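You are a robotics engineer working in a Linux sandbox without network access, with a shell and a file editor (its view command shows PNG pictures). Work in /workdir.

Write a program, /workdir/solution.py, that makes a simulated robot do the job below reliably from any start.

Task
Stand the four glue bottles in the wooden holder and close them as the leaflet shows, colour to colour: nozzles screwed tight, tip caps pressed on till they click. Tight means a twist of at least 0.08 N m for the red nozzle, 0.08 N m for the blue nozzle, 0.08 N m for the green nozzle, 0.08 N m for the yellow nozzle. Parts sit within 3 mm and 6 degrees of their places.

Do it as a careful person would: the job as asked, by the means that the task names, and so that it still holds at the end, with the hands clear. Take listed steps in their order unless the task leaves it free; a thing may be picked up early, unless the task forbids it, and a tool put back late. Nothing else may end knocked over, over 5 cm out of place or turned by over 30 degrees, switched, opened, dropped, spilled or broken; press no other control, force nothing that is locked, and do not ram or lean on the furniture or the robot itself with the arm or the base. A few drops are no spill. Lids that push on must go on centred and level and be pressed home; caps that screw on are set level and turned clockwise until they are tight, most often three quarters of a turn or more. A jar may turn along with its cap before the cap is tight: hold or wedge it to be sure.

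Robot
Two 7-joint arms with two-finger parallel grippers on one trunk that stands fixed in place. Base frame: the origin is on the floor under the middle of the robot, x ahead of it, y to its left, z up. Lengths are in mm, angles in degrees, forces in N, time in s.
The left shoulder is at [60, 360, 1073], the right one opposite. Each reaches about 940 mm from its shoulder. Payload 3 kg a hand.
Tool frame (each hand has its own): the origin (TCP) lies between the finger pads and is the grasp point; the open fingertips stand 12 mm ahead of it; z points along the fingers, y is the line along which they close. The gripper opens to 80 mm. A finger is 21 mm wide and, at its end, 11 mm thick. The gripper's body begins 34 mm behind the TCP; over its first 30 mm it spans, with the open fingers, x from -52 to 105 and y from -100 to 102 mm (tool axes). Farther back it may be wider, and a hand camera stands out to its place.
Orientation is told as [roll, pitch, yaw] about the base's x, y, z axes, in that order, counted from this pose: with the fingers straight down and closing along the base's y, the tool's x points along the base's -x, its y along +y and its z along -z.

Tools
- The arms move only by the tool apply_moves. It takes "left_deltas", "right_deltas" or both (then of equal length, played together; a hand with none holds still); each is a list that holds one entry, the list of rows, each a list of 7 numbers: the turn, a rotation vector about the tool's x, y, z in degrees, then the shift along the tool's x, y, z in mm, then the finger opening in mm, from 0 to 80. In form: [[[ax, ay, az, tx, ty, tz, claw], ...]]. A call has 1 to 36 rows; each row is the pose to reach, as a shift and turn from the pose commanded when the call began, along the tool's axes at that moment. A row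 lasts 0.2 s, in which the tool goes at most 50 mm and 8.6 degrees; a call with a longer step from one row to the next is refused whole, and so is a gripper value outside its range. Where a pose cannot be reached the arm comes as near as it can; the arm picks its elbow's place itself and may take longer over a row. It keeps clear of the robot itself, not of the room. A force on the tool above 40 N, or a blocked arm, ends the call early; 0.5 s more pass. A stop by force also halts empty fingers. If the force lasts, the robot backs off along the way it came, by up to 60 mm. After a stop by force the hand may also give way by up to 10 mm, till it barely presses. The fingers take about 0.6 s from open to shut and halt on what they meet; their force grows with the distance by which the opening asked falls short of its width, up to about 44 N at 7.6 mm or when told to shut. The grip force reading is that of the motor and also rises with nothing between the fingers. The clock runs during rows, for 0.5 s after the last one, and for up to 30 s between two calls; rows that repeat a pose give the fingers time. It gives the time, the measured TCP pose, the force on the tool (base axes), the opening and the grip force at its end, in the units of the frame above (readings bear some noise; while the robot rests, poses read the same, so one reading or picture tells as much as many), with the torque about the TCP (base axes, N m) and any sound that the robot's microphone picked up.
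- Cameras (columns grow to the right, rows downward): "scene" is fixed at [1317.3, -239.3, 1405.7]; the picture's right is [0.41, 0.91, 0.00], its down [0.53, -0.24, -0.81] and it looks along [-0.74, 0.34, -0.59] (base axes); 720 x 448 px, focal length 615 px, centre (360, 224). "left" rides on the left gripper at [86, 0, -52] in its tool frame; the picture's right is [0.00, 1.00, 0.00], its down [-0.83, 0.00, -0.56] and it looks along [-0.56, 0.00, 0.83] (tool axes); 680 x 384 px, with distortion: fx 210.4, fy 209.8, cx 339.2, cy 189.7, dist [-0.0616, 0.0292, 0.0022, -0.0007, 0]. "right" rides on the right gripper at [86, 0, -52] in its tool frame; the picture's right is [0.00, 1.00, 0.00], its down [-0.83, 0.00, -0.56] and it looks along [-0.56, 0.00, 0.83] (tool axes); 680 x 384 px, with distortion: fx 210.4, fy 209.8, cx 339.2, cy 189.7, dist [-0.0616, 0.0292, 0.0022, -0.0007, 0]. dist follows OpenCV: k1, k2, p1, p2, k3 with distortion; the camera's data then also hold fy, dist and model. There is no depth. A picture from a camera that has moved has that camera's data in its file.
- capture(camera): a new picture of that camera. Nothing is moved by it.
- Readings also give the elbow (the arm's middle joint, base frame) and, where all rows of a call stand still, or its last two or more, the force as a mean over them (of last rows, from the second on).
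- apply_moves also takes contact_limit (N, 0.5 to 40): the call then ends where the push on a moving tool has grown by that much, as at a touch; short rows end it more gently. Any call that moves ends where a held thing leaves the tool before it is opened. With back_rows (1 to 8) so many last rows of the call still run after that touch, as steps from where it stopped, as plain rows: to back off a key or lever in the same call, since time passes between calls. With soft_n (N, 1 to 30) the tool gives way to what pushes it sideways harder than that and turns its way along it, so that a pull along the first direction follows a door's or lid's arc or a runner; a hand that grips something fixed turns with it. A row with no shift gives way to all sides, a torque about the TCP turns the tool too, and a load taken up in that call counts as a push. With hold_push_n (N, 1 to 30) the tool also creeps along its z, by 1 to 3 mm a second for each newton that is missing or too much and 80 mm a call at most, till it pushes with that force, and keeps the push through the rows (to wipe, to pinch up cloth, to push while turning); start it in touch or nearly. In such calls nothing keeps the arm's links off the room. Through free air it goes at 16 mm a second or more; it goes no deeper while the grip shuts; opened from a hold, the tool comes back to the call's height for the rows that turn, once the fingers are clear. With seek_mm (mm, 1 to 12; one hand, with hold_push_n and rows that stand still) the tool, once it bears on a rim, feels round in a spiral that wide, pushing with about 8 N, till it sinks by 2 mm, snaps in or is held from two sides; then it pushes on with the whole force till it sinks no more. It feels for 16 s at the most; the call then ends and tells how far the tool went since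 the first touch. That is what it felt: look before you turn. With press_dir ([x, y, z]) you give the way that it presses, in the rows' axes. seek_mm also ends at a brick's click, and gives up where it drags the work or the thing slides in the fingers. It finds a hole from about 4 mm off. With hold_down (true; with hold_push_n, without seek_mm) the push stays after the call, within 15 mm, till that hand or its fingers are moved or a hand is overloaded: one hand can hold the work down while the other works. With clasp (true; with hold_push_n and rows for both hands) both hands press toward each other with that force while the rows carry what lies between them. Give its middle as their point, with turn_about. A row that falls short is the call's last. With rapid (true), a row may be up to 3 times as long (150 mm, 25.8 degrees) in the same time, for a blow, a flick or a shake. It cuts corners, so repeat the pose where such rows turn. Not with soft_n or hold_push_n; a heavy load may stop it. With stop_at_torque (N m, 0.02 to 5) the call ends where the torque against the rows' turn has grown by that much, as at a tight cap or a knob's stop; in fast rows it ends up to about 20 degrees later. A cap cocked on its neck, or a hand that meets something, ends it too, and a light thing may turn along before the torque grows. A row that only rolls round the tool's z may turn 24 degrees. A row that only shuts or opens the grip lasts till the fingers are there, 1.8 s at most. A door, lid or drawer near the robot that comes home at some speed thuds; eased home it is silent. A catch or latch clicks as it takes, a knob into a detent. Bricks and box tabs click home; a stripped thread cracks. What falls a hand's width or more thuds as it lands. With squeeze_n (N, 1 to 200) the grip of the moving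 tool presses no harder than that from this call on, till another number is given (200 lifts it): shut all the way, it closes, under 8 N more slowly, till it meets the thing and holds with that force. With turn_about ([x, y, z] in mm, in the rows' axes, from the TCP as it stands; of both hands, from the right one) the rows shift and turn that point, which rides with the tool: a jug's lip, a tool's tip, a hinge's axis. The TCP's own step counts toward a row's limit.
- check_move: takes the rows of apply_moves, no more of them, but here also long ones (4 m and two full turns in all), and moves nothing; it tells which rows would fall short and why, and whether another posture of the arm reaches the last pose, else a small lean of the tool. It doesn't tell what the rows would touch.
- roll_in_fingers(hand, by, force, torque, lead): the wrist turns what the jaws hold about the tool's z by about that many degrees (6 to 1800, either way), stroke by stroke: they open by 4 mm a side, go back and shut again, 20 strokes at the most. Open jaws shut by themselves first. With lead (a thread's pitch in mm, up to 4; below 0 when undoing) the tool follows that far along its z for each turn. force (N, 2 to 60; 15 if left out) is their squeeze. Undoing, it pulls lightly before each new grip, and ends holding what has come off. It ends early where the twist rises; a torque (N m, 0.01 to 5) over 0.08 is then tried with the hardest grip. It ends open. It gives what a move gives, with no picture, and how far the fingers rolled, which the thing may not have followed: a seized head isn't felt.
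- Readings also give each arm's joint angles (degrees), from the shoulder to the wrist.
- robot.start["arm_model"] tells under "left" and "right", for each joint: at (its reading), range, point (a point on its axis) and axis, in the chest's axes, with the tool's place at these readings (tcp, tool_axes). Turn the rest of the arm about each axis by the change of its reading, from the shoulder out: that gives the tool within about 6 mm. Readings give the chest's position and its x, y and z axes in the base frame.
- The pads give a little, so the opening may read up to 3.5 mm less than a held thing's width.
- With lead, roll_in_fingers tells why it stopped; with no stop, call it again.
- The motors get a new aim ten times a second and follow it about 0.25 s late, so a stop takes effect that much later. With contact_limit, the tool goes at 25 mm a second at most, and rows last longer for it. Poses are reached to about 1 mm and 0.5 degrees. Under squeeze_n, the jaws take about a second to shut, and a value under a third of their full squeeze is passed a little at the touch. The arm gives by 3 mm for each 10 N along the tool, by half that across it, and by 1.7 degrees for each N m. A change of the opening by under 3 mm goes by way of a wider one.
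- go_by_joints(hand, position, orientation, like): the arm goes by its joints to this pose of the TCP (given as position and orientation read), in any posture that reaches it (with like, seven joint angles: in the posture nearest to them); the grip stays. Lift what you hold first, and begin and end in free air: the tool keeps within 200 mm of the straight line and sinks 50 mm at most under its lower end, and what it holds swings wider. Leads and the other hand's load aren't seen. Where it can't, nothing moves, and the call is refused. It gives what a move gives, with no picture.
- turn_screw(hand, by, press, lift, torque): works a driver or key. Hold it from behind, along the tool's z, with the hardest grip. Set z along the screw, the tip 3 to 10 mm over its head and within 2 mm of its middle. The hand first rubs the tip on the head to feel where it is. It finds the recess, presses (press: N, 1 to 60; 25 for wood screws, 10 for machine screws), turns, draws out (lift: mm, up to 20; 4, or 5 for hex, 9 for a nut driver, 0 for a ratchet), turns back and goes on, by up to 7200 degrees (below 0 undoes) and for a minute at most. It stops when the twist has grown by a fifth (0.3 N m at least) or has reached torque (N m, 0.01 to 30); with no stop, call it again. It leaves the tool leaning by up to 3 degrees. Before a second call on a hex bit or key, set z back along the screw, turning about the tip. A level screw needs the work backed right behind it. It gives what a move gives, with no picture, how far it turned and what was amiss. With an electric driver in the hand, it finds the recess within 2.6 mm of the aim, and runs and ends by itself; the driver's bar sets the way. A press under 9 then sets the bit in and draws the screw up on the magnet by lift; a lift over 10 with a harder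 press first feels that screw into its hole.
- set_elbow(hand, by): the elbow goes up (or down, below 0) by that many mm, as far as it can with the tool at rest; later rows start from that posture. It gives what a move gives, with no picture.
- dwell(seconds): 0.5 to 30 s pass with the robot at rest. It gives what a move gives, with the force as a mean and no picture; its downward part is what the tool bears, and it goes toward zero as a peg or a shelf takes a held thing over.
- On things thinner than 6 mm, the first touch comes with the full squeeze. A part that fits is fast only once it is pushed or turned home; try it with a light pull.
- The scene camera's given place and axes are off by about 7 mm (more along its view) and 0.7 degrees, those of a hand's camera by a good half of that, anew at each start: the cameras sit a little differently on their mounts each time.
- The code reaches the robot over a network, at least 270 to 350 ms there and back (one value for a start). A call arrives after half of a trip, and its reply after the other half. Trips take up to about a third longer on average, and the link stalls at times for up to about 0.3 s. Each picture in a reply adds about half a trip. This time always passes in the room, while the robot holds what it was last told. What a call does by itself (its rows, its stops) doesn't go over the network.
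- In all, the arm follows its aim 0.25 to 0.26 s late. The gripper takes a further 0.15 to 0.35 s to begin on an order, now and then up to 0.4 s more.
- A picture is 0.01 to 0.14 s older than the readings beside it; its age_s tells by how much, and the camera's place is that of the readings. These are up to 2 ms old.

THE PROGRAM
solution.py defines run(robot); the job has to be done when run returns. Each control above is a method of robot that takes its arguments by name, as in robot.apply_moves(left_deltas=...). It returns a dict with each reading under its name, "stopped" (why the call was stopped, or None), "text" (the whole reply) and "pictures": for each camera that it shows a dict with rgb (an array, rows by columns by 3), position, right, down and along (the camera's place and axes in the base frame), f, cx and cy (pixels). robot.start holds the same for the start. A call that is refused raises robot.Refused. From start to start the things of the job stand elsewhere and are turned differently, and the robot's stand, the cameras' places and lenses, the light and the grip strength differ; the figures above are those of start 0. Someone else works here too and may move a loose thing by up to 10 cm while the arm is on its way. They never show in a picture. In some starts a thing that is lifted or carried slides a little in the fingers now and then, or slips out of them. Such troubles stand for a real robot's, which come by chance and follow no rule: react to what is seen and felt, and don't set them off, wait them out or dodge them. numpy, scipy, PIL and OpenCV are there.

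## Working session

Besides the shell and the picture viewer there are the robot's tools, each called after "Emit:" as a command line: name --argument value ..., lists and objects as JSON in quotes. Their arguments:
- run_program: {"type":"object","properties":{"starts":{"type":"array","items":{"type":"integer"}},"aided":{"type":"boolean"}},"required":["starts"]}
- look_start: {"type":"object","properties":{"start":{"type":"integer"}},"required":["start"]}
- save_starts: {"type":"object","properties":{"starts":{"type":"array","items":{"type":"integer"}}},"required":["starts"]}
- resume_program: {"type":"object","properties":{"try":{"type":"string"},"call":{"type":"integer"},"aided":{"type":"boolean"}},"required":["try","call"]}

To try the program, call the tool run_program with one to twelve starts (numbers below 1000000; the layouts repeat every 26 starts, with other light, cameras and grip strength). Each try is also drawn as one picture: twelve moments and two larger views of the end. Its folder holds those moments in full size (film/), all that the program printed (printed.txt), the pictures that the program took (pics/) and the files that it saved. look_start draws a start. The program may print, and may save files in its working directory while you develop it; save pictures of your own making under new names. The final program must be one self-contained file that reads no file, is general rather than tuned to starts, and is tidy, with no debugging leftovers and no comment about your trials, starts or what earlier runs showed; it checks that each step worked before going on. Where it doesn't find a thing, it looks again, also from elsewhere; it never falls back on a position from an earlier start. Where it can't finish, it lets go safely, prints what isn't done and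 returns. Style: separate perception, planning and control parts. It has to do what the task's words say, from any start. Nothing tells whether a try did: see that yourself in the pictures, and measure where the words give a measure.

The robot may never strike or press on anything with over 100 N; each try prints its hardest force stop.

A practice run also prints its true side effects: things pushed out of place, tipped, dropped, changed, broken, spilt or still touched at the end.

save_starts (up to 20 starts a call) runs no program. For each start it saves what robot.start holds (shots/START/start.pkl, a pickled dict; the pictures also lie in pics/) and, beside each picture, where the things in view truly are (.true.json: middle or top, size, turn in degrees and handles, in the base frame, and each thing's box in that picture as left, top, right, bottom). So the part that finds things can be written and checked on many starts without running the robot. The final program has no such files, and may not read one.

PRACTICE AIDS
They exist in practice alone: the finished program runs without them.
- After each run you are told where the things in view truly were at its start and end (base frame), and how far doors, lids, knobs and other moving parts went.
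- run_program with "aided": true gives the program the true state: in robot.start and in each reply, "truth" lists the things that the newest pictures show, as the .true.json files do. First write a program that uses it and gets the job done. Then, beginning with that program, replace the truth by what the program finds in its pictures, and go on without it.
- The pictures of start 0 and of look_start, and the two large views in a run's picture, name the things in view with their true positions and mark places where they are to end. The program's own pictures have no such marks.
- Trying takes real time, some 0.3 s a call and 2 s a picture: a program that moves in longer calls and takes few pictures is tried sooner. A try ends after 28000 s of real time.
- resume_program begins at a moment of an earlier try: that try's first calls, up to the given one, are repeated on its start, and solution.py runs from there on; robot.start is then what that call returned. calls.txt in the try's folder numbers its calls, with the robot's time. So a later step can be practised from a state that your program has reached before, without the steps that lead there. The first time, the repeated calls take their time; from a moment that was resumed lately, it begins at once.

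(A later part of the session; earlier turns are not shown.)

```bash
cd /workdir; cmp solution.py runs/046_start151/solution.py && echo "same as tried"; grep -n -i "trial\|earlier run\|start [0-9]\|layout\|debug\|todo\|tried\|imwrite\|savez\|np.load\|\.save(" solution.py; echo ---; grep -n "^import\|^from\|^# ==\|^# --\|^class \|^def run" solution.py; echo ---; grep -n "print(" solution.py; echo ---; grep -n "no way to grasp" -B22 -A6 solution.py
```

```text
same as tried
1877:# Offsets from a seat that are tried in turn, across the closing line of the fingers and along it.
---
6:import itertools
7:from contextlib import suppress
8:from dataclasses import dataclass, field, replace
9:from functools import cached_property, lru_cache
10:from operator import itemgetter
12:import cv2
13:import numpy as np
14:from scipy.sparse.csgraph import connected_components
15:from scipy.spatial import ConvexHull
16:from scipy.spatial.distance import cdist
17:from scipy.spatial.transform import Rotation
19:# ======================================================================================================================
21:# ======================================================================================================================
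65:class Frame:
107:class HandPose:
139:class Solid:
182:# ======================================================================================================================
184:# ======================================================================================================================
222:class Mount:
231:class View:
318:# ======================================================================================================================
320:# ======================================================================================================================
323:class Edges:
351:class Trace:
406:class Fit:
436:# ======================================================================================================================
438:# ======================================================================================================================
441:class Holder:
569:# ======================================================================================================================
571:# ======================================================================================================================
573:class Shape:
678:class Part:
720:# ======================================================================================================================
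722:# ======================================================================================================================
799:# ======================================================================================================================
801:# ======================================================================================================================
867:# ======================================================================================================================
869:# ======================================================================================================================
875:class Scene:
1064:# ======================================================================================================================
1066:# ======================================================================================================================
1074:class Chain:
1183:# ======================================================================================================================
1185:# ======================================================================================================================
1229:class Room:
1250:class Grasp:
1262:class Move:
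1272:class Drag:
1344:class Planner:
1620:# ======================================================================================================================
1622:# ======================================================================================================================
1629:class Agenda:
1714:# ======================================================================================================================
1716:# ======================================================================================================================
1724:class Trouble(Exception):
1728:class Refusal(Trouble):
1732:class Arm:
1866:# ======================================================================================================================
1868:# ======================================================================================================================
1884:class Load:
1910:class Worker:
2322:# ======================================================================================================================
2324:# ======================================================================================================================
2341:def run(robot):
---
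2336:            print(f"Setback: {trouble}.")
2350:        print(f"Stopped: {trouble}.")
2354:    print(f"Not done: {', '.join(left)}." if left else "All four bottles stand closed in the holder.")
---
2033-        part.frame = best[1]
2034-        if part.frame is None:
2035-            part.vain_searches += 1
2036-            raise Trouble(f"the {part} is nowhere to be seen")
2037-        scene.map_surroundings()
2038-
2039-    def inspect(self):
2040-        """A last look at the closed bottles. A cap that does not show on its nozzle counts as not done."""
2041-        views = self.look_round(self.scene.holder.frame.p, 3)
2042-        for part in self.scene.parts.values():
2043-            if views and part.shape is CAP and part.done and not self.scene.is_seated(part, views):
2044-                part.forget()
2045-
2046-    # ---- taking and setting down
2047-
2048-    def take(self, part, aside):
2049-        """Picks the part up, after a look from just above it. Gives the seats that the grasp was chosen for."""
2050-        for _ in range(4):
2051-            self.move = move = Planner(self.scene, part).next_move(self.arms, aside)
2052-            if move is None:
2053-                if not aside:
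2054-                    part.forget()
2055:                raise Trouble(f"there is no way to grasp the {part}")
2056-            self.take_turn(move.arm)
2057-            move.arm.claw = move.grasp.opening
2058-            self.travel(move.arm, move.grasp.pose.shifted(LOOK_HEIGHT * UP))
2059-            view, before = move.arm.look(), part.frame
2060-            confirmed = self.scene.confirm(part, view)
2061-            if not confirmed and not self.scene.find(part, [view], before.p, 130.0):
```

```bash
cd /workdir; sed -n 1,40p solution.py; echo ...; tail -150 solution.py
```

```text
"""Stands four glue bottles in their holder, screws on the nozzles and presses on the tip caps.

The file has five parts: sizes and geometry, perception, planning, control, and the job that joins them.
Lengths are in mm, angles in degrees, forces in N.
"""
import itertools
from contextlib import suppress
from dataclasses import dataclass, field, replace
from functools import cached_property, lru_cache
from operator import itemgetter

import cv2
import numpy as np
from scipy.sparse.csgraph import connected_components
from scipy.spatial import ConvexHull
from scipy.spatial.distance import cdist
from scipy.spatial.transform import Rotation

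# ======================================================================================================================
# Sizes and geometry
# ======================================================================================================================

HANDS = ("left", "right")
COLOURS = ("red", "blue", "green", "yellow")

# The holder's frame lies on the table under its middle: x along the pockets, the colour marks on the -y rail.
HOLDER_SIZE = np.array([254.4, 85.0, 37.8])
HOLDER_PLATE = np.array([302.0, 85.0, 8.0])
POCKET_SIZE = np.array([32.4, 59.4])
POCKET_X = 64.0 * (np.arange(4) - 1.5)
MARK_Y = (-41.2, -31.2)

FINGERTIP = 12.0
UP = np.array([0.0, 0.0, 1.0])
TOOL_DOWN = np.diag([-1.0, 1.0, -1.0])
FIRST = itemgetter(0)


def turn(axis, degrees):
    return Rotation.from_euler(axis, degrees, degrees=True).as_matrix()
...
        arm.settle(pose.shifted(5.0 * UP), 0.8)
        arm.lower(pose.p[2] - 14.0, 1.0, 22.0)
        arm.rise(LOOK_HEIGHT - 15.0)
        arm.jaws(40.0)
        self.check_seated(arm, cap)
        if self.scene.proud(cap) > 2.0:
            raise Trouble(f"the {cap} did not go home")

    # ---- whole steps

    def carry(self, part):
        """Takes the part to its seat or, where no grasp does for that, to a better place on the table."""
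        seats = self.take(part, aside=False)
        if self.scene.on_table(seats[0]):
            self.put_down(seats)
            return
        self.set_on()
        clicked = part.shape is CAP and self.press_held()
        self.let_go()
        if part.shape is not NOZZLE:
            self.check_seated(self.arms[0], part)
        part.done = clicked

    def assemble(self, part):
        """Brings one part from wherever it is to its finished state."""
        if part.frame is None:
            self.seek(part)
        for _ in range(4):
            if not part.placed:
                self.carry(part)
        if not part.placed:
            raise Trouble(f"no grasp on the {part} does for its seat")
        if part.shape is NOZZLE:
            self.screw_tight(part)
        if part.shape is CAP and not part.done:
            self.press_from_above(part)
        part.done = True

    def move_aside(self, part):
        """Takes a part from a place that the full holder would wall in, and puts it where there is room."""
        self.put_down(self.take(part, aside=True))

    def drag(self, part):
        """Drags a part clear, with the shut fingertips pressed on top of it. It is then looked for afresh."""
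        drag = Planner(self.scene, part).dragging(self.arms)
        if drag is None:
            raise Trouble(f"there is no way to drag the {part}")
        arm = drag.arm
        self.take_turn(arm)
        arm.claw = 60.0
        self.travel(arm, drag.pose.shifted(LOOK_HEIGHT * UP))
        confirmed = self.scene.confirm(part, arm.look())
        part.forget(drag.pose.p + drag.shift / 2)
        if not confirmed:
            raise Trouble(f"the {part} is not where it was seen")
        arm.jaws(0.0, squeeze_n=15.0)
        if not arm.lower(drag.pose.p[2] - 20.0, 2.0, TOUCH) or arm.tool.p[2] > drag.pose.p[2] + 10.0:
            raise Trouble(f"the fingertips did not come down on the {part}")
        pressing = arm.pose.shifted(-DRAG_PRESS * UP)
        arm.glide(pressing, step=2.0)
        arm.glide(pressing.shifted(drag.shift), step=3.0, contact_limit=10.0)
        arm.rise(LOOK_HEIGHT, step=8.0)

    # ---- after a trouble

    def recover(self):
        """Frees the hand without dropping what it holds, and lifts it clear.

        A grasp that failed is noted, and its part will be looked at afresh.
        """
        arm, load, move, self.move = self.arms[0], self.load, self.move, None
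        arm.wait()
        for rescue in (self.stand_on_table, self.lower_to_table):
            if self.load and load.present and not load.part.placed:
                with suppress(Trouble):
                    rescue()
        if self.load and not load.part.placed:
            load.part.forget(load.frame(load.part.shape.middle))
        with suppress(Trouble):
            if self.load:
                self.let_go()
            else:
                arm.rise(LOOK_HEIGHT, step=10.0)
        if move:
            move.part.failed_grasps.append(move.grasp.pose)
            if move.part.frame and not move.part.placed:
                move.part.forget()

    def stand_on_table(self):
        self.load.arm.rise(20.0, step=8.0)
        self.put_down(Planner(self.scene, self.load.part).free_seats())

    def lower_to_table(self):
        """Lowers the load, however it is held, until it touches.

        That is where it was taken if it has only been lifted, and else on a free place if the arm gets there.
        """
        load, arm = self.load, self.load.arm
        planner, taken = Planner(self.scene, load.part), load.grasp.pose
        spots = planner.free_spots() if np.linalg.norm((arm.pose.p - taken.p)[:2]) > 5 else []
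        for spot, turned in itertools.product(spots, (0, 45, -45, 90, -90)):
            down = HandPose(spot * (1, 1, 0) + taken.p[2] * UP, arm.pose.yaw + turned, taken.tilt)
            if planner.pose_cost(arm.chain, down, load.grasp.opening) < np.inf:
                with suppress(Trouble):
                    self.bring(down.shifted(60.0 * UP))
                break
        if load.present:
            arm.lower(self.scene.table + FINGERTIP, 2.0, TOUCH)

    def draw_back(self):
        """Lets go of whatever is still held, and takes the working hand away from the table."""
        with suppress(Trouble):
            if self.load:
                self.recover()
            self.park(self.arms[0])


# ======================================================================================================================
# The job
# ======================================================================================================================

MOST_STEPS = 120
# A step may also fail in its sums, as with a picture that shows next to nothing.
FAILURES = (Trouble, ValueError, RuntimeError, cv2.error)


def work_through(worker, agenda):
    for skill, part in itertools.islice(iter(agenda.next_step, None), MOST_STEPS):
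        try:
            getattr(worker, skill)(part)
        except FAILURES as trouble:
            print(f"Setback: {trouble}.")
            part.setbacks += 1
            worker.recover()


def run(robot):
    worker = Worker(robot)
    try:
        worker.survey()
        agenda = Agenda(worker.scene, worker.arms)
        work_through(worker, agenda)
        worker.inspect()
        work_through(worker, agenda)
    except FAILURES as trouble:
        print(f"Stopped: {trouble}.")
    finally:
        worker.draw_back()
    left = [str(part) for part in worker.scene.parts.values() if not part.done] if worker.scene else ["everything"]
    print(f"Not done: {', '.join(left)}." if left else "All four bottles stand closed in the holder.")
```

Emit:
run_program --starts '[159,160,161,162,163,164,165,166]'

```text
start 159: the program ran to its end; ended at 855 s after 325 calls; force stops 0; side effects: none; picture: runs/047_start159/film.png
truly, at the start (base frame, mm): red-labelled glue bottle middle [594.0, 188.0, 793.0], turned 7.0 degrees; blue-labelled glue bottle middle [394.0, 197.0, 793.0], turned 136.0 degrees; green-labelled glue bottle middle [693.0, 157.0, 793.0], turned 67.0 degrees; yellow-labelled glue bottle middle [613.0, 252.0, 793.0], turned -174.0 degrees; red nozzle middle [464.0, 214.0, 757.0], turned -158.0 degrees; red tip cap middle [400.0, -109.0, 752.0], turned -138.0 degrees; blue nozzle middle [523.0, 171.0, 757.0], turned -81.0 degrees; blue tip cap middle [439.0, -33.0, 752.0], turned 134.0 degrees; green nozzle middle [335.0, 263.0, 757.0], turned -108.0 degrees; green tip cap middle [580.0, -39.0, 752.0], turned -104.0 degrees; yellow nozzle middle [465.0, 139.0, 757.0], turned -126.0 degrees; yellow tip cap middle [525.0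, -30.0, 752.0], turned -8.0 degrees; glue bottle leaflet middle [535.0, 404.0, 873.0], turned -2.0 degrees; pink pouch bundle middle [785.0, 215.0, 748.0], turned 2.0 degrees; white pouch bundle middle [785.0, -55.0, 748.0], turned 3.0 degrees; yellow pouch bundle middle [785.0, 80.0, 748.0], turned -4.0 degrees
truly, at the end (base frame, mm): red-labelled glue bottle middle [419.0, 60.0, 801.0], turned -89.0 degrees; blue-labelled glue bottle middle [483.0, 60.0, 801.0], turned 92.0 degrees; green-labelled glue bottle middle [547.0, 60.0, 801.0], turned 91.0 degrees; yellow-labelled glue bottle middle [611.0, 60.0, 801.0], turned 90.0 degrees; red nozzle middle [419.0, 60.0, 861.0], turned -158.0 degrees; red tip cap middle [419.0, 60.0, 871.0], turned -152.0 degrees; blue nozzle middle [483.0, 60.0, 861.0], turned -95.0 degrees; blue tip cap middle [483.0, 60.0, 871.0], turned 136.0 degrees; green nozzle middle [547.0, 60.0, 861.0], turned -107.0 degrees; green tip cap middle [547.0, 60.0, 871.0], turned -87.0 degrees; yellow nozzle middle [611.0, 60.0, 861.0], turned -140.0 degrees; yellow tip cap middle [611.0, 60.0, 871.0], turned -10.0 degrees
All four bottles stand closed in the holder.

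start 160: the program ran to its end; ended at 1138 s after 421 calls; force stops 0; side effects: none; picture: runs/047_start160/film.png
truly, at the start (base frame, mm): red-labelled glue bottle middle [712.0, 98.0, 793.0], turned 150.0 degrees; blue-labelled glue bottle middle [560.0, -117.0, 793.0], turned -41.0 degrees; green-labelled glue bottle middle [908.0, -121.0, 793.0], turned 75.0 degrees; yellow-labelled glue bottle middle [496.0, -11.0, 793.0], turned 42.0 degrees; red nozzle middle [863.0, 51.0, 757.0], turned 39.0 degrees; red tip cap middle [775.0, 3.0, 752.0], turned -35.0 degrees; blue nozzle middle [642.0, -188.0, 757.0], turned -73.0 degrees; blue tip cap middle [499.0, -127.0, 752.0], turned 162.0 degrees; green nozzle middle [786.0, -296.0, 757.0], turned 115.0 degrees; green tip cap middle [803.0, 62.0, 752.0], turned -68.0 degrees; yellow nozzle middle [697.0, -270.0, 757.0], turned 180.0 degrees; yellow tip cap middle [841.0, -225.0, 752.0], turned 33.0 degrees; white pouch bundle middle [834.0, -346.0, 748.0], turned -42.0 degrees; yellow pouch bundle middle [930.0, -251.0, 748.0], turned -49.0 degrees
truly, at the end (base frame, mm): red-labelled glue bottle middle [657.0, -6.0, 801.0], turned -133.0 degrees; blue-labelled glue bottle middle [703.0, -52.0, 801.0], turned -134.0 degrees; green-labelled glue bottle middle [747.0, -97.0, 801.0], turned 44.0 degrees; yellow-labelled glue bottle middle [793.0, -142.0, 801.0], turned 47.0 degrees; red nozzle middle [657.0, -6.0, 861.0], turned 111.0 degrees; red tip cap middle [657.0, -6.0, 871.0], turned -33.0 degrees; blue nozzle middle [703.0, -52.0, 861.0], turned -74.0 degrees; blue tip cap middle [703.0, -52.0, 871.0], turned 176.0 degrees; green nozzle middle [747.0, -97.0, 861.0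], turned 129.0 degrees; green tip cap middle [747.0, -97.0, 871.0], turned -54.0 degrees; yellow nozzle middle [793.0, -142.0, 861.0], turned -179.0 degrees; yellow tip cap middle [793.0, -142.0, 871.0], turned 21.0 degrees
Setback: there is no way to grasp the red nozzle.
Setback: there is no way to grasp the red nozzle.
Setback: there is no way to grasp the red nozzle.
Setback: the seat of the red nozzle is not as expected.
Setback: the hand met something over the red tip cap.
All four bottles stand closed in the holder.

start 161: the program ran to its end; ended at 944 s after 335 calls; force stops 0; side effects: none; picture: runs/047_start161/film.png
truly, at the start (base frame, mm): red-labelled glue bottle middle [772.0, 41.0, 793.0], turned 129.0 degrees; blue-labelled glue bottle middle [562.0, 15.0, 793.0], turned -60.0 degrees; green-labelled glue bottle middle [682.0, 306.0, 793.0], turned -20.0 degrees; yellow-labelled glue bottle middle [601.0, 305.0, 793.0], turned 36.0 degrees; red nozzle middle [530.0, 240.0, 757.0], turned -47.0 degrees; red tip cap middle [766.0, 325.0, 752.0], turned 14.0 degrees; blue nozzle middle [796.0, 253.0, 757.0], turned -51.0 degrees; blue tip cap middle [687.0, 51.0, 752.0], turned -155.0 degrees; green nozzle middle [542.0, 83.0, 757.0], turned 89.0 degrees; green tip cap middle [443.0, 236.0, 752.0], turned -151.0 degrees; yellow nozzle middle [660.0, -28.0, 757.0], turned -164.0 degrees; yellow tip cap middle [715.0, -27.0, 752.0], turned -112.0 degrees; white pouch bundle middle [885.0, 45.0, 748.0], turned 3.0 degrees; yellow pouch bundle middle [885.0, 180.0, 748.0], turned -4.0 degrees; glue bottle leaflet middle [656.0, 500.0, 873.0], turned 2.0 degrees
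truly, at the end (base frame, mm): red-labelled glue bottle middle [520.0, 161.0, 801.0], turned 90.0 degrees; blue-labelled glue bottle middle [583.0, 159.0, 801.0], turned -89.0 degrees; green-labelled glue bottle middle [647.0, 160.0, 801.0], turned -89.0 degrees; yellow-labelled glue bottle middle [711.0, 159.0, 801.0], turned -89.0 degrees; red nozzle middle [520.0, 161.0, 861.0], turned -62.0 degrees; red tip cap middle [520.0, 161.0, 871.0], turned 15.0 degrees; blue nozzle middle [583.0, 159.0, 861.0], turned -49.0 degrees; blue tip cap middle [583.0, 159.0, 871.0], turned -155.0 degrees; green nozzle middle [647.0, 160.0, 861.0], turned 119.0 degrees; green tip cap middle [647.0, 160.0, 871.0], turned -162.0 degrees; yellow nozzle middle [711.0, 159.0, 861.0], turned -163.0 degrees; yellow tip cap middle [711.0, 159.0, 871.0], turned -126.0 degrees
Setback: the fingers did not close on the green tip cap.
All four bottles stand closed in the holder.

start 162: the program ran to its end; ended at 843 s after 310 calls; force stops 0; side effects: none; picture: runs/047_start162/film.png
truly, at the start (base frame, mm): red-labelled glue bottle middle [552.0, 209.0, 793.0], turned -28.0 degrees; blue-labelled glue bottle middle [361.0, 297.0, 793.0], turned 95.0 degrees; green-labelled glue bottle middle [646.0, 238.0, 793.0], turned 165.0 degrees; yellow-labelled glue bottle middle [542.0, 280.0, 793.0], turned -174.0 degrees; red nozzle middle [379.0, 219.0, 757.0], turned -30.0 degrees; red tip cap middle [452.0, -4.0, 752.0], turned -75.0 degrees; blue nozzle middle [445.0, -58.0, 757.0], turned 75.0 degrees; blue tip cap middle [485.0, 228.0, 752.0], turned -138.0 degrees; green nozzle middle [460.0, 282.0, 757.0], turned 51.0 degrees; green tip cap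 middle [309.0, 200.0, 752.0], turned 125.0 degrees; yellow nozzle middle [627.0, -49.0, 757.0], turned 34.0 degrees; yellow tip cap middle [426.0, 231.0, 752.0], turned -94.0 degrees; glue bottle leaflet middle [465.0, 454.0, 873.0], turned 0.0 degrees; white pouch bundle middle [735.0, -5.0, 748.0], turned 3.0 degrees; yellow pouch bundle middle [735.0, 130.0, 748.0], turned -4.0 degrees; pink pouch bundle middle [735.0, 265.0, 748.0], turned 2.0 degrees
truly, at the end (base frame, mm): red-labelled glue bottle middle [369.0, 109.0, 801.0], turned 91.0 degrees; blue-labelled glue bottle middle [433.0, 110.0, 801.0], turned 91.0 degrees; green-labelled glue bottle middle [497.0, 109.0, 801.0], turned 91.0 degrees; yellow-labelled glue bottle middle [561.0, 110.0, 801.0], turned -88.0 degrees; red nozzle middle [369.0, 109.0, 861.0], turned -18.0 degrees; red tip cap middle [369.0, 109.0, 871.0], turned -73.0 degrees; blue nozzle middle [433.0, 110.0, 861.0], turned 59.0 degrees; blue tip cap middle [433.0, 110.0, 871.0], turned -137.0 degrees; green nozzle middle [497.0, 109.0, 861.0], turned 49.0 degrees; green tip cap middle [497.0, 109.0, 871.0], turned 124.0 degrees; yellow nozzle middle [561.0, 110.0, 861.0], turned 49.0 degrees; yellow tip cap middle [561.0, 110.0, 871.0], turned -108.0 degrees
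All four bottles stand closed in the holder.

start 163: the program ran to its end; ended at 846 s after 310 calls; force stops 0; side effects: none; picture: runs/047_start163/film.png
truly, at the start (base frame, mm): red-labelled glue bottle middle [462.0, -67.0, 793.0], turned -167.0 degrees; blue-labelled glue bottle middle [383.0, 265.0, 793.0], turned 1.0 degrees; green-labelled glue bottle middle [631.0, 193.0, 793.0], turned 12.0 degrees; yellow-labelled glue bottle middle [384.0, -44.0, 793.0], turned -120.0 degrees; red nozzle middle [570.0, -84.0, 757.0], turned 33.0 degrees; red tip cap middle [442.0, -2.0, 752.0], turned 87.0 degrees; blue nozzle middle [584.0, 250.0, 757.0], turned 47.0 degrees; blue tip cap middle [461.0, -115.0, 752.0], turned 116.0 degrees; green nozzle middle [289.0, -68.0, 757.0], turned -30.0 degrees; green tip cap middle [272.0, -9.0, 752.0], turned 123.0 degrees; yellow nozzle middle [639.0, -92.0, 757.0], turned 63.0 degrees; yellow tip cap middle [666.0, 31.0, 752.0], turned -133.0 degrees; glue bottle leaflet middle [488.0, 413.0, 873.0], turned 1.0 degrees; pink pouch bundle middle [735.0, 215.0, 748.0], turned 2.0 degrees; white pouch bundle middle [735.0, -55.0, 748.0], turned 3.0 degrees; yellow pouch bundle middle [735.0, 80.0, 748.0], turned -4.0 degrees
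truly, at the end (base frame, mm): red-labelled glue bottle middle [369.0, 59.0, 801.0], turned 91.0 degrees; blue-labelled glue bottle middle [434.0, 61.0, 801.0], turned -89.0 degrees; green-labelled glue bottle middle [497.0, 60.0, 801.0], turned 92.0 degrees; yellow-labelled glue bottle middle [561.0, 59.0, 801.0], turned -90.0 degrees; red nozzle middle [369.0, 59.0, 861.0], turned 33.0 degrees; red tip cap middle [369.0, 59.0, 871.0], turned 87.0 degrees; blue nozzle middle [434.0, 61.0, 861.0], turned 108.0 degrees; blue tip cap middle [434.0, 61.0, 871.0], turned 116.0 degrees; green nozzle middle [497.0, 60.0, 861.0], turned -29.0 degrees; green tip cap middle [497.0, 60.0, 871.0], turned 124.0 degrees; yellow nozzle middle [561.0, 59.0, 861.0], turned 78.0 degrees; yellow tip cap middle [561.0, 59.0, 871.0], turned -115.0 degrees
All four bottles stand closed in the holder.

start 164: the program ran to its end; ended at 845 s after 293 calls; force stops 0; side effects: none; picture: runs/047_start164/film.png
truly, at the start (base frame, mm): red-labelled glue bottle middle [705.0, 28.0, 793.0], turned -70.0 degrees; blue-labelled glue bottle middle [423.0, 251.0, 793.0], turned 122.0 degrees; green-labelled glue bottle middle [669.0, 246.0, 793.0], turned -162.0 degrees; yellow-labelled glue bottle middle [687.0, 368.0, 793.0], turned 62.0 degrees; red nozzle middle [420.0, 366.0, 757.0], turned 59.0 degrees; red tip cap middle [628.0, 30.0, 752.0], turned -151.0 degrees; blue nozzle middle [793.0, 241.0, 757.0], turned -149.0 degrees; blue tip cap middle [788.0, 82.0, 752.0], turned 52.0 degrees; green nozzle middle [588.0, 360.0, 757.0], turned 55.0 degrees; green tip cap middle [483.0, 32.0, 752.0], turned 113.0 degrees; yellow nozzle middle [814.0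, 145.0, 757.0], turned -109.0 degrees; yellow tip cap middle [406.0, 150.0, 752.0], turned 18.0 degrees; glue bottle leaflet middle [637.0, 524.0, 873.0], turned -2.0 degrees; white pouch bundle middle [885.0, 45.0, 748.0], turned 3.0 degrees
truly, at the end (base frame, mm): red-labelled glue bottle middle [519.0, 161.0, 801.0], turned -91.0 degrees; blue-labelled glue bottle middle [582.0, 159.0, 801.0], turned 90.0 degrees; green-labelled glue bottle middle [647.0, 161.0, 801.0], turned 90.0 degrees; yellow-labelled glue bottle middle [711.0, 161.0, 801.0], turned 89.0 degrees; red nozzle middle [519.0, 161.0, 861.0], turned 88.0 degrees; red tip cap middle [519.0, 161.0, 871.0], turned -168.0 degrees; blue nozzle middle [582.0, 159.0, 861.0], turned -148.0 degrees; blue tip cap middle [582.0, 159.0, 871.0], turned 67.0 degrees; green nozzle middle [647.0, 161.0, 861.0], turned 40.0 degrees; green tip cap middle [647.0, 161.0, 871.0], turned 129.0 degrees; yellow nozzle middle [711.0, 161.0, 861.0], turned -95.0 degrees; yellow tip cap middle [711.0, 161.0, 871.0], turned 28.0 degrees
All four bottles stand closed in the holder.

start 165: the program ran to its end; ended at 839 s after 299 calls; force stops 0; side effects: none; picture: runs/047_start165/film.png
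truly, at the start (base frame, mm): red-labelled glue bottle middle [656.0, 175.0, 793.0], turned 147.0 degrees; blue-labelled glue bottle middle [454.0, 228.0, 793.0], turned 69.0 degrees; green-labelled glue bottle middle [572.0, 157.0, 793.0], turned 125.0 degrees; yellow-labelled glue bottle middle [621.0, 260.0, 793.0], turned 177.0 degrees; red nozzle middle [439.0, -8.0, 757.0], turned -105.0 degrees; red tip cap middle [669.0, -40.0, 752.0], turned 177.0 degrees; blue nozzle middle [718.0, -71.0, 757.0], turned 139.0 degrees; blue tip cap middle [653.0, -89.0, 752.0], turned 106.0 degrees; green nozzle middle [812.0, -71.0, 757.0], turned 58.0 degrees; green tip cap middle [488.0, -94.0, 752.0], turned -133.0 degrees; yellow nozzle middle [539.0, 271.0, 757.0], turned -76.0 degrees; yellow tip cap middle [492.0, -13.0, 752.0], turned 94.0 degrees; glue bottle leaflet middle [611.0, 420.0, 873.0], turned 2.0 degrees
truly, at the end (base frame, mm): red-labelled glue bottle middle [519.0, 60.0, 801.0], turned 90.0 degrees; blue-labelled glue bottle middle [583.0, 60.0, 801.0], turned 91.0 degrees; green-labelled glue bottle middle [647.0, 59.0, 801.0], turned 91.0 degrees; yellow-labelled glue bottle middle [711.0, 60.0, 801.0], turned 92.0 degrees; red nozzle middle [519.0, 60.0, 861.0], turned -105.0 degrees; red tip cap middle [519.0, 60.0, 871.0], turned 176.0 degrees; blue nozzle middle [583.0, 60.0, 861.0], turned 171.0 degrees; blue tip cap middle [583.0, 60.0, 871.0], turned 110.0 degrees; green nozzle middle [647.0, 59.0, 861.0], turned 59.0 degrees; green tip cap middle [647.0, 59.0, 871.0], turned -131.0 degrees; yellow nozzle middle [711.0, 60.0, 861.0], turned -120.0 degrees; yellow tip cap middle [711.0, 60.0, 871.0], turned 94.0 degrees
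All four bottles stand closed in the holder.

start 166: the program ran to its end; ended at 899 s after 330 calls; force stops 0; side effects: none; picture: runs/047_start166/film.png
truly, at the start (base frame, mm): red-labelled glue bottle middle [720.0, -48.0, 793.0], turned -36.0 degrees; blue-labelled glue bottle middle [573.0, 132.0, 793.0], turned 116.0 degrees; green-labelled glue bottle middle [808.0, -94.0, 793.0], turned -113.0 degrees; yellow-labelled glue bottle middle [686.0, 78.0, 793.0], turned -48.0 degrees; red nozzle middle [361.0, -117.0, 757.0], turned 176.0 degrees; red tip cap middle [561.0, -214.0, 752.0], turned 24.0 degrees; blue nozzle middle [633.0, -267.0, 757.0], turned 64.0 degrees; blue tip cap middle [630.0, 30.0, 752.0], turned 132.0 degrees; green nozzle middle [489.0, 103.0, 757.0], turned 67.0 degrees; green tip cap middle [363.0, -47.0, 752.0], turned 70.0 degrees; yellow nozzle middle [483.0, -192.0, 757.0], turned -28.0 degrees; yellow tip cap middle [490.0, -135.0, 752.0], turned 15.0 degrees; white pouch bundle middle [693.0, -346.0, 748.0], turned -42.0 degrees; yellow pouch bundle middle [788.0, -251.0, 748.0], turned -49.0 degrees; glue bottle leaflet middle [863.0, 150.0, 873.0], turned -48.0 degrees
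truly, at the end (base frame, mm): red-labelled glue bottle middle [515.0, -6.0, 801.0], turned -134.0 degrees; blue-labelled glue bottle middle [561.0, -51.0, 801.0], turned 46.0 degrees; green-labelled glue bottle middle [606.0, -97.0, 801.0], turned -134.0 degrees; yellow-labelled glue bottle middle [652.0, -142.0, 801.0], turned -134.0 degrees; red nozzle middle [515.0, -6.0, 861.0], turned 162.0 degrees; red tip cap middle [515.0, -6.0, 871.0], turned 10.0 degrees; blue nozzle middle [561.0, -51.0, 861.0], turned 66.0 degrees; blue tip cap middle [561.0, -51.0, 871.0], turned 134.0 degrees; green nozzle middle [606.0, -97.0, 861.0], turned 82.0 degrees; green tip cap middle [606.0, -97.0, 871.0], turned 55.0 degrees; yellow nozzle middle [652.0, -142.0, 861.0], turned -41.0 degrees; yellow tip cap middle [652.0, -142.0, 871.0], turned -23.0 degrees
All four bottles stand closed in the holder.
```

Emit:
run_program --starts '[167,168,169,170,171,172,173,174]'

```text
start 167: the program ran to its end; ended at 870 s after 322 calls; force stops 0; side effects: none; picture: runs/048_start167/film.png
truly, at the start (base frame, mm): red-labelled glue bottle middle [803.0, 30.0, 793.0], turned -172.0 degrees; blue-labelled glue bottle middle [807.0, 156.0, 793.0], turned 103.0 degrees; green-labelled glue bottle middle [602.0, 187.0, 793.0], turned 170.0 degrees; yellow-labelled glue bottle middle [525.0, -32.0, 793.0], turned 6.0 degrees; red nozzle middle [689.0, -99.0, 757.0], turned 156.0 degrees; red tip cap middle [695.0, 161.0, 752.0], turned -9.0 degrees; blue nozzle middle [770.0, -90.0, 757.0], turned 39.0 degrees; blue tip cap middle [557.0, -104.0, 752.0], turned 67.0 degrees; green nozzle middle [445.0, -54.0, 757.0], turned -35.0 degrees; green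 tip cap middle [507.0, 134.0, 752.0], turned 103.0 degrees; yellow nozzle middle [417.0, 171.0, 757.0], turned -51.0 degrees; yellow tip cap middle [465.0, -131.0, 752.0], turned 103.0 degrees; glue bottle leaflet middle [621.0, 343.0, 873.0], turned -6.0 degrees; pink pouch bundle middle [885.0, 215.0, 748.0], turned 2.0 degrees; yellow pouch bundle middle [885.0, 80.0, 748.0], turned -4.0 degrees
truly, at the end (base frame, mm): red-labelled glue bottle middle [519.0, 60.0, 801.0], turned -89.0 degrees; blue-labelled glue bottle middle [583.0, 61.0, 801.0], turned 89.0 degrees; green-labelled glue bottle middle [647.0, 60.0, 801.0], turned -91.0 degrees; yellow-labelled glue bottle middle [711.0, 61.0, 801.0], turned 89.0 degrees; red nozzle middle [519.0, 60.0, 861.0], turned 158.0 degrees; red tip cap middle [519.0, 60.0, 871.0], turned -9.0 degrees; blue nozzle middle [583.0, 61.0, 861.0], turned 53.0 degrees; blue tip cap middle [583.0, 61.0, 871.0], turned 67.0 degrees; green nozzle middle [647.0, 60.0, 861.0], turned -17.0 degrees; green tip cap middle [647.0, 60.0, 871.0], turned 103.0 degrees; yellow nozzle middle [711.0, 61.0, 861.0], turned -48.0 degrees; yellow tip cap middle [711.0, 61.0, 871.0], turned 103.0 degrees
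All four bottles stand closed in the holder.

start 168: the program ran to its end; ended at 857 s after 313 calls; force stops 0; side effects: none; picture: runs/048_start168/film.png
truly, at the start (base frame, mm): red-labelled glue bottle middle [845.0, 259.0, 793.0], turned 49.0 degrees; blue-labelled glue bottle middle [505.0, 196.0, 793.0], turned 33.0 degrees; green-labelled glue bottle middle [686.0, 263.0, 793.0], turned -37.0 degrees; yellow-labelled glue bottle middle [829.0, 177.0, 793.0], turned 100.0 degrees; red nozzle middle [833.0, -37.0, 757.0], turned -10.0 degrees; red tip cap middle [723.0, 150.0, 752.0], turned 102.0 degrees; blue nozzle middle [561.0, -125.0, 757.0], turned 122.0 degrees; blue tip cap middle [618.0, -115.0, 752.0], turned 141.0 degrees; green nozzle middle [536.0, -70.0, 757.0], turned -23.0 degrees; green tip cap middle [681.0, -116.0, 752.0], turned 92.0 degrees; yellow nozzle middle [616.0, 264.0, 757.0], turned 39.0 degrees; yellow tip cap middle [742.0, -107.0, 752.0], turned 25.0 degrees; glue bottle leaflet middle [740.0, 417.0, 873.0], turned 0.0 degrees
truly, at the end (base frame, mm): red-labelled glue bottle middle [569.0, 59.0, 801.0], turned 90.0 degrees; blue-labelled glue bottle middle [633.0, 61.0, 801.0], turned 90.0 degrees; green-labelled glue bottle middle [697.0, 60.0, 801.0], turned -89.0 degrees; yellow-labelled glue bottle middle [761.0, 59.0, 801.0], turned 91.0 degrees; red nozzle middle [569.0, 59.0, 861.0], turned 49.0 degrees; red tip cap middle [569.0, 59.0, 871.0], turned 103.0 degrees; blue nozzle middle [633.0, 61.0, 861.0], turned 123.0 degrees; blue tip cap middle [633.0, 61.0, 871.0], turned 141.0 degrees; green nozzle middle [697.0, 60.0, 861.0], turned -23.0 degrees; green tip cap middle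 [697.0, 60.0, 871.0], turned 93.0 degrees; yellow nozzle middle [761.0, 59.0, 861.0], turned 28.0 degrees; yellow tip cap middle [761.0, 59.0, 871.0], turned 57.0 degrees
All four bottles stand closed in the holder.

start 169: the program ran to its end; ended at 862 s after 327 calls; force stops 0; side effects: none; picture: runs/048_start169/film.png
truly, at the start (base frame, mm): red-labelled glue bottle middle [580.0, 180.0, 793.0], turned 116.0 degrees; blue-labelled glue bottle middle [471.0, 222.0, 793.0], turned 162.0 degrees; green-labelled glue bottle middle [767.0, -45.0, 793.0], turned -75.0 degrees; yellow-labelled glue bottle middle [571.0, -83.0, 793.0], turned 22.0 degrees; red nozzle middle [508.0, -11.0, 757.0], turned -35.0 degrees; red tip cap middle [684.0, 153.0, 752.0], turned 41.0 degrees; blue nozzle middle [642.0, 209.0, 757.0], turned 38.0 degrees; blue tip cap middle [753.0, 107.0, 752.0], turned 47.0 degrees; green nozzle middle [669.0, -80.0, 757.0], turned -44.0 degrees; green tip cap middle [407.0, -64.0, 752.0], turned -82.0 degrees; yellow nozzle middle [469.0, 148.0, 757.0], turned 159.0 degrees; yellow tip cap middle [381.0, -19.0, 752.0], turned 152.0 degrees; glue bottle leaflet middle [563.0, 416.0, 873.0], turned 3.0 degrees; white pouch bundle middle [835.0, -55.0, 748.0], turned 3.0 degrees; yellow pouch bundle middle [835.0, 80.0, 748.0], turned -4.0 degrees
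truly, at the end (base frame, mm): red-labelled glue bottle middle [469.0, 59.0, 801.0], turned 91.0 degrees; blue-labelled glue bottle middle [533.0, 60.0, 801.0], turned 91.0 degrees; green-labelled glue bottle middle [597.0, 60.0, 801.0], turned -90.0 degrees; yellow-labelled glue bottle middle [661.0, 60.0, 801.0], turned 90.0 degrees; red nozzle middle [469.0, 59.0, 861.0], turned -5.0 degrees; red tip cap middle [469.0, 59.0, 871.0], turned 28.0 degrees; blue nozzle middle [533.0, 60.0, 861.0], turned 9.0 degrees; blue tip cap middle [533.0, 60.0, 871.0], turned 49.0 degrees; green nozzle middle [597.0, 60.0, 861.0], turned -58.0 degrees; green tip cap middle [597.0, 60.0, 871.0], turned -81.0 degrees; yellow nozzle middle [661.0, 60.0, 861.0], turned 144.0 degrees; yellow tip cap middle [661.0, 60.0, 871.0], turned 154.0 degrees
All four bottles stand closed in the holder.

start 170: the program ran to its end; ended at 895 s after 332 calls; force stops 0; side effects: none; picture: runs/048_start170/film.png
truly, at the start (base frame, mm): red-labelled glue bottle middle [578.0, 240.0, 793.0], turned 28.0 degrees; blue-labelled glue bottle middle [486.0, 194.0, 793.0], turned 54.0 degrees; green-labelled glue bottle middle [746.0, 191.0, 793.0], turned -136.0 degrees; yellow-labelled glue bottle middle [650.0, -75.0, 793.0], turned -80.0 degrees; red nozzle middle [435.0, 131.0, 757.0], turned 178.0 degrees; red tip cap middle [770.0, -62.0, 752.0], turned 32.0 degrees; blue nozzle middle [538.0, -112.0, 757.0], turned -138.0 degrees; blue tip cap middle [809.0, -88.0, 752.0], turned -83.0 degrees; green nozzle middle [715.0, -90.0, 757.0], turned 7.0 degrees; green tip cap middle [464.0, -18.0, 752.0], turned -110.0 degrees; yellow nozzle middle [619.0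, 169.0, 757.0], turned 79.0 degrees; yellow tip cap middle [528.0, -38.0, 752.0], turned 39.0 degrees; glue bottle leaflet middle [615.0, 404.0, 873.0], turned 0.0 degrees
truly, at the end (base frame, mm): red-labelled glue bottle middle [519.0, 60.0, 801.0], turned -89.0 degrees; blue-labelled glue bottle middle [583.0, 59.0, 801.0], turned 91.0 degrees; green-labelled glue bottle middle [647.0, 60.0, 801.0], turned -89.0 degrees; yellow-labelled glue bottle middle [711.0, 60.0, 801.0], turned -91.0 degrees; red nozzle middle [519.0, 60.0, 861.0], turned 179.0 degrees; red tip cap middle [519.0, 60.0, 871.0], turned 28.0 degrees; blue nozzle middle [583.0, 59.0, 861.0], turned -135.0 degrees; blue tip cap middle [583.0, 59.0, 871.0], turned -97.0 degrees; green nozzle middle [647.0, 60.0, 861.0], turned 24.0 degrees; green tip cap middle [647.0, 60.0, 871.0], turned -107.0 degrees; yellow nozzle middle [711.0, 60.0, 861.0], turned 78.0 degrees; yellow tip cap middle [711.0, 60.0, 871.0], turned 37.0 degrees
All four bottles stand closed in the holder.

start 171: the program ran to its end; ended at 863 s after 315 calls; force stops 0; side effects: none; picture: runs/048_start171/film.png
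truly, at the start (base frame, mm): red-labelled glue bottle middle [480.0, 363.0, 793.0], turned 131.0 degrees; blue-labelled glue bottle middle [419.0, 280.0, 793.0], turned 163.0 degrees; green-labelled glue bottle middle [533.0, 271.0, 793.0], turned -177.0 degrees; yellow-labelled glue bottle middle [361.0, -7.0, 793.0], turned -61.0 degrees; red nozzle middle [718.0, 342.0, 757.0], turned 46.0 degrees; red tip cap middle [714.0, 80.0, 752.0], turned 133.0 degrees; blue nozzle middle [581.0, 35.0, 757.0], turned -160.0 degrees; blue tip cap middle [360.0, 63.0, 752.0], turned 75.0 degrees; green nozzle middle [506.0, 31.0, 757.0], turned 108.0 degrees; green tip cap middle [650.0, 293.0, 752.0], turned -1.0 degrees; yellow nozzle middle [341.0, 270.0, 757.0], turned 66.0 degrees; yellow tip cap middle [338.0, 110.0, 752.0], turned -132.0 degrees; glue bottle leaflet middle [508.0, 519.0, 873.0], turned 3.0 degrees; white pouch bundle middle [785.0, 45.0, 748.0], turned 3.0 degrees; yellow pouch bundle middle [785.0, 180.0, 748.0], turned -4.0 degrees
truly, at the end (base frame, mm): red-labelled glue bottle middle [419.0, 160.0, 801.0], turned 91.0 degrees; blue-labelled glue bottle middle [483.0, 159.0, 801.0], turned 92.0 degrees; green-labelled glue bottle middle [547.0, 160.0, 801.0], turned -89.0 degrees; yellow-labelled glue bottle middle [610.0, 160.0, 801.0], turned -90.0 degrees; red nozzle middle [419.0, 160.0, 861.0], turned 62.0 degrees; red tip cap middle [419.0, 160.0, 871.0], turned 134.0 degrees; blue nozzle middle [483.0, 159.0, 861.0], turned -158.0 degrees; blue tip cap middle [483.0, 159.0, 871.0], turned 62.0 degrees; green nozzle middle [547.0, 160.0, 861.0], turned 125.0 degrees; green tip cap middle [547.0, 160.0, 871.0], turned 7.0 degrees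; yellow nozzle middle [610.0, 160.0, 861.0], turned 70.0 degrees; yellow tip cap middle [610.0, 160.0, 871.0], turned -133.0 degrees
All four bottles stand closed in the holder.

start 172: the program ran to its end; ended at 894 s after 331 calls; force stops 0; side effects: none; picture: runs/048_start172/film.png
truly, at the start (base frame, mm): red-labelled glue bottle middle [718.0, -57.0, 793.0], turned -95.0 degrees; blue-labelled glue bottle middle [733.0, 130.0, 793.0], turned 148.0 degrees; green-labelled glue bottle middle [635.0, 251.0, 793.0], turned -178.0 degrees; yellow-labelled glue bottle middle [854.0, 132.0, 793.0], turned 44.0 degrees; red nozzle middle [510.0, 134.0, 757.0], turned -128.0 degrees; red tip cap middle [647.0, -41.0, 752.0], turned -82.0 degrees; blue nozzle middle [577.0, 145.0, 757.0], turned 166.0 degrees; blue tip cap middle [562.0, -13.0, 752.0], turned 14.0 degrees; green nozzle middle [630.0, -103.0, 757.0], turned -155.0 degrees; green tip cap middle [506.0, -63.0, 752.0], turned -10.0 degrees; yellow nozzle middle [833.0, -28.0, 757.0], turned -85.0 degrees; yellow tip cap middle [702.0, -1.0, 752.0], turned -15.0 degrees; glue bottle leaflet middle [713.0, 401.0, 873.0], turned -2.0 degrees
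truly, at the end (base frame, mm): red-labelled glue bottle middle [569.0, 61.0, 801.0], turned -88.0 degrees; blue-labelled glue bottle middle [633.0, 61.0, 801.0], turned 90.0 degrees; green-labelled glue bottle middle [697.0, 60.0, 801.0], turned -89.0 degrees; yellow-labelled glue bottle middle [761.0, 59.0, 801.0], turned -89.0 degrees; red nozzle middle [569.0, 61.0, 861.0], turned -111.0 degrees; red tip cap middle [569.0, 61.0, 871.0], turned -81.0 degrees; blue nozzle middle [633.0, 61.0, 861.0], turned 152.0 degrees; blue tip cap middle [633.0, 61.0, 871.0], turned 32.0 degrees; green nozzle middle [697.0, 60.0, 861.0], turned -154.0 degrees; green tip cap middle [697.0, 60.0, 871.0], turned -23.0 degrees; yellow nozzle middle [761.0, 59.0, 861.0], turned -100.0 degrees; yellow tip cap middle [761.0, 59.0, 871.0], turned -17.0 degrees
All four bottles stand closed in the holder.

start 173: the program ran to its end; ended at 849 s after 320 calls; force stops 0; side effects: none; picture: runs/048_start173/film.png
truly, at the start (base frame, mm): red-labelled glue bottle middle [499.0, -77.0, 793.0], turned -65.0 degrees; blue-labelled glue bottle middle [418.0, 154.0, 793.0], turned 131.0 degrees; green-labelled glue bottle middle [595.0, 263.0, 793.0], turned -175.0 degrees; yellow-labelled glue bottle middle [730.0, 183.0, 793.0], turned -43.0 degrees; red nozzle middle [714.0, -102.0, 757.0], turned 177.0 degrees; red tip cap middle [757.0, 91.0, 752.0], turned 55.0 degrees; blue nozzle middle [603.0, 150.0, 757.0], turned 144.0 degrees; blue tip cap middle [408.0, -16.0, 752.0], turned -156.0 degrees; green nozzle middle [428.0, -65.0, 757.0], turned -24.0 degrees; green tip cap middle [560.0, -19.0, 752.0], turned 178.0 degrees; yellow nozzle middle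 [641.0, 205.0, 757.0], turned -9.0 degrees; yellow tip cap middle [380.0, -92.0, 752.0], turned -141.0 degrees; glue bottle leaflet middle [590.0, 428.0, 873.0], turned 1.0 degrees; white pouch bundle middle [835.0, -55.0, 748.0], turned 3.0 degrees; pink pouch bundle middle [835.0, 215.0, 748.0], turned 2.0 degrees; yellow pouch bundle middle [835.0, 80.0, 748.0], turned -4.0 degrees
truly, at the end (base frame, mm): red-labelled glue bottle middle [469.0, 60.0, 801.0], turned -89.0 degrees; blue-labelled glue bottle middle [532.0, 60.0, 801.0], turned 90.0 degrees; green-labelled glue bottle middle [598.0, 60.0, 801.0], turned 90.0 degrees; yellow-labelled glue bottle middle [661.0, 60.0, 801.0], turned -89.0 degrees; red nozzle middle [469.0, 60.0, 861.0], turned 178.0 degrees; red tip cap middle [469.0, 60.0, 871.0], turned 55.0 degrees; blue nozzle middle [532.0, 60.0, 861.0], turned 114.0 degrees; blue tip cap middle [532.0, 60.0, 871.0], turned -172.0 degrees; green nozzle middle [598.0, 60.0, 861.0], turned -24.0 degrees; green tip cap middle [598.0, 60.0, 871.0], turned 177.0 degrees; yellow nozzle middle [661.0, 60.0, 861.0], turned 20.0 degrees; yellow tip cap middle [661.0, 60.0, 871.0], turned -141.0 degrees
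All four bottles stand closed in the holder.

start 174: the program ran to its end; ended at 881 s after 322 calls; force stops 0; side effects: none; picture: runs/048_start174/film.png
truly, at the start (base frame, mm): red-labelled glue bottle middle [584.0, 299.0, 793.0], turned 18.0 degrees; blue-labelled glue bottle middle [450.0, 270.0, 793.0], turned -152.0 degrees; green-labelled glue bottle middle [736.0, 249.0, 793.0], turned 51.0 degrees; yellow-labelled glue bottle middle [382.0, 126.0, 793.0], turned -123.0 degrees; red nozzle middle [468.0, -2.0, 757.0], turned -165.0 degrees; red tip cap middle [674.0, 52.0, 752.0], turned 172.0 degrees; blue nozzle middle [745.0, 326.0, 757.0], turned 157.0 degrees; blue tip cap middle [387.0, -25.0, 752.0], turned 146.0 degrees; green nozzle middle [578.0, -5.0, 757.0], turned -65.0 degrees; green tip cap middle [749.0, 27.0, 752.0], turned -44.0 degrees; yellow nozzle middle [529.0, 236.0, 757.0], turned -34.0 degrees; yellow tip cap middle [520.0, 80.0, 752.0], turned 134.0 degrees; glue bottle leaflet middle [627.0, 499.0, 873.0], turned -4.0 degrees
truly, at the end (base frame, mm): red-labelled glue bottle middle [469.0, 161.0, 801.0], turned -90.0 degrees; blue-labelled glue bottle middle [533.0, 159.0, 801.0], turned -90.0 degrees; green-labelled glue bottle middle [597.0, 161.0, 801.0], turned 91.0 degrees; yellow-labelled glue bottle middle [661.0, 159.0, 801.0], turned -89.0 degrees; red nozzle middle [469.0, 161.0, 861.0], turned -165.0 degrees; red tip cap middle [469.0, 161.0, 871.0], turned 172.0 degrees; blue nozzle middle [533.0, 159.0, 861.0], turned 142.0 degrees; blue tip cap middle [533.0, 159.0, 871.0], turned 145.0 degrees; green nozzle middle [597.0, 161.0, 861.0], turned -49.0 degrees; green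 tip cap middle [597.0, 161.0, 871.0], turned -45.0 degrees; yellow nozzle middle [661.0, 159.0, 861.0], turned -63.0 degrees; yellow tip cap middle [661.0, 159.0, 871.0], turned 118.0 degrees
All four bottles stand closed in the holder.
```

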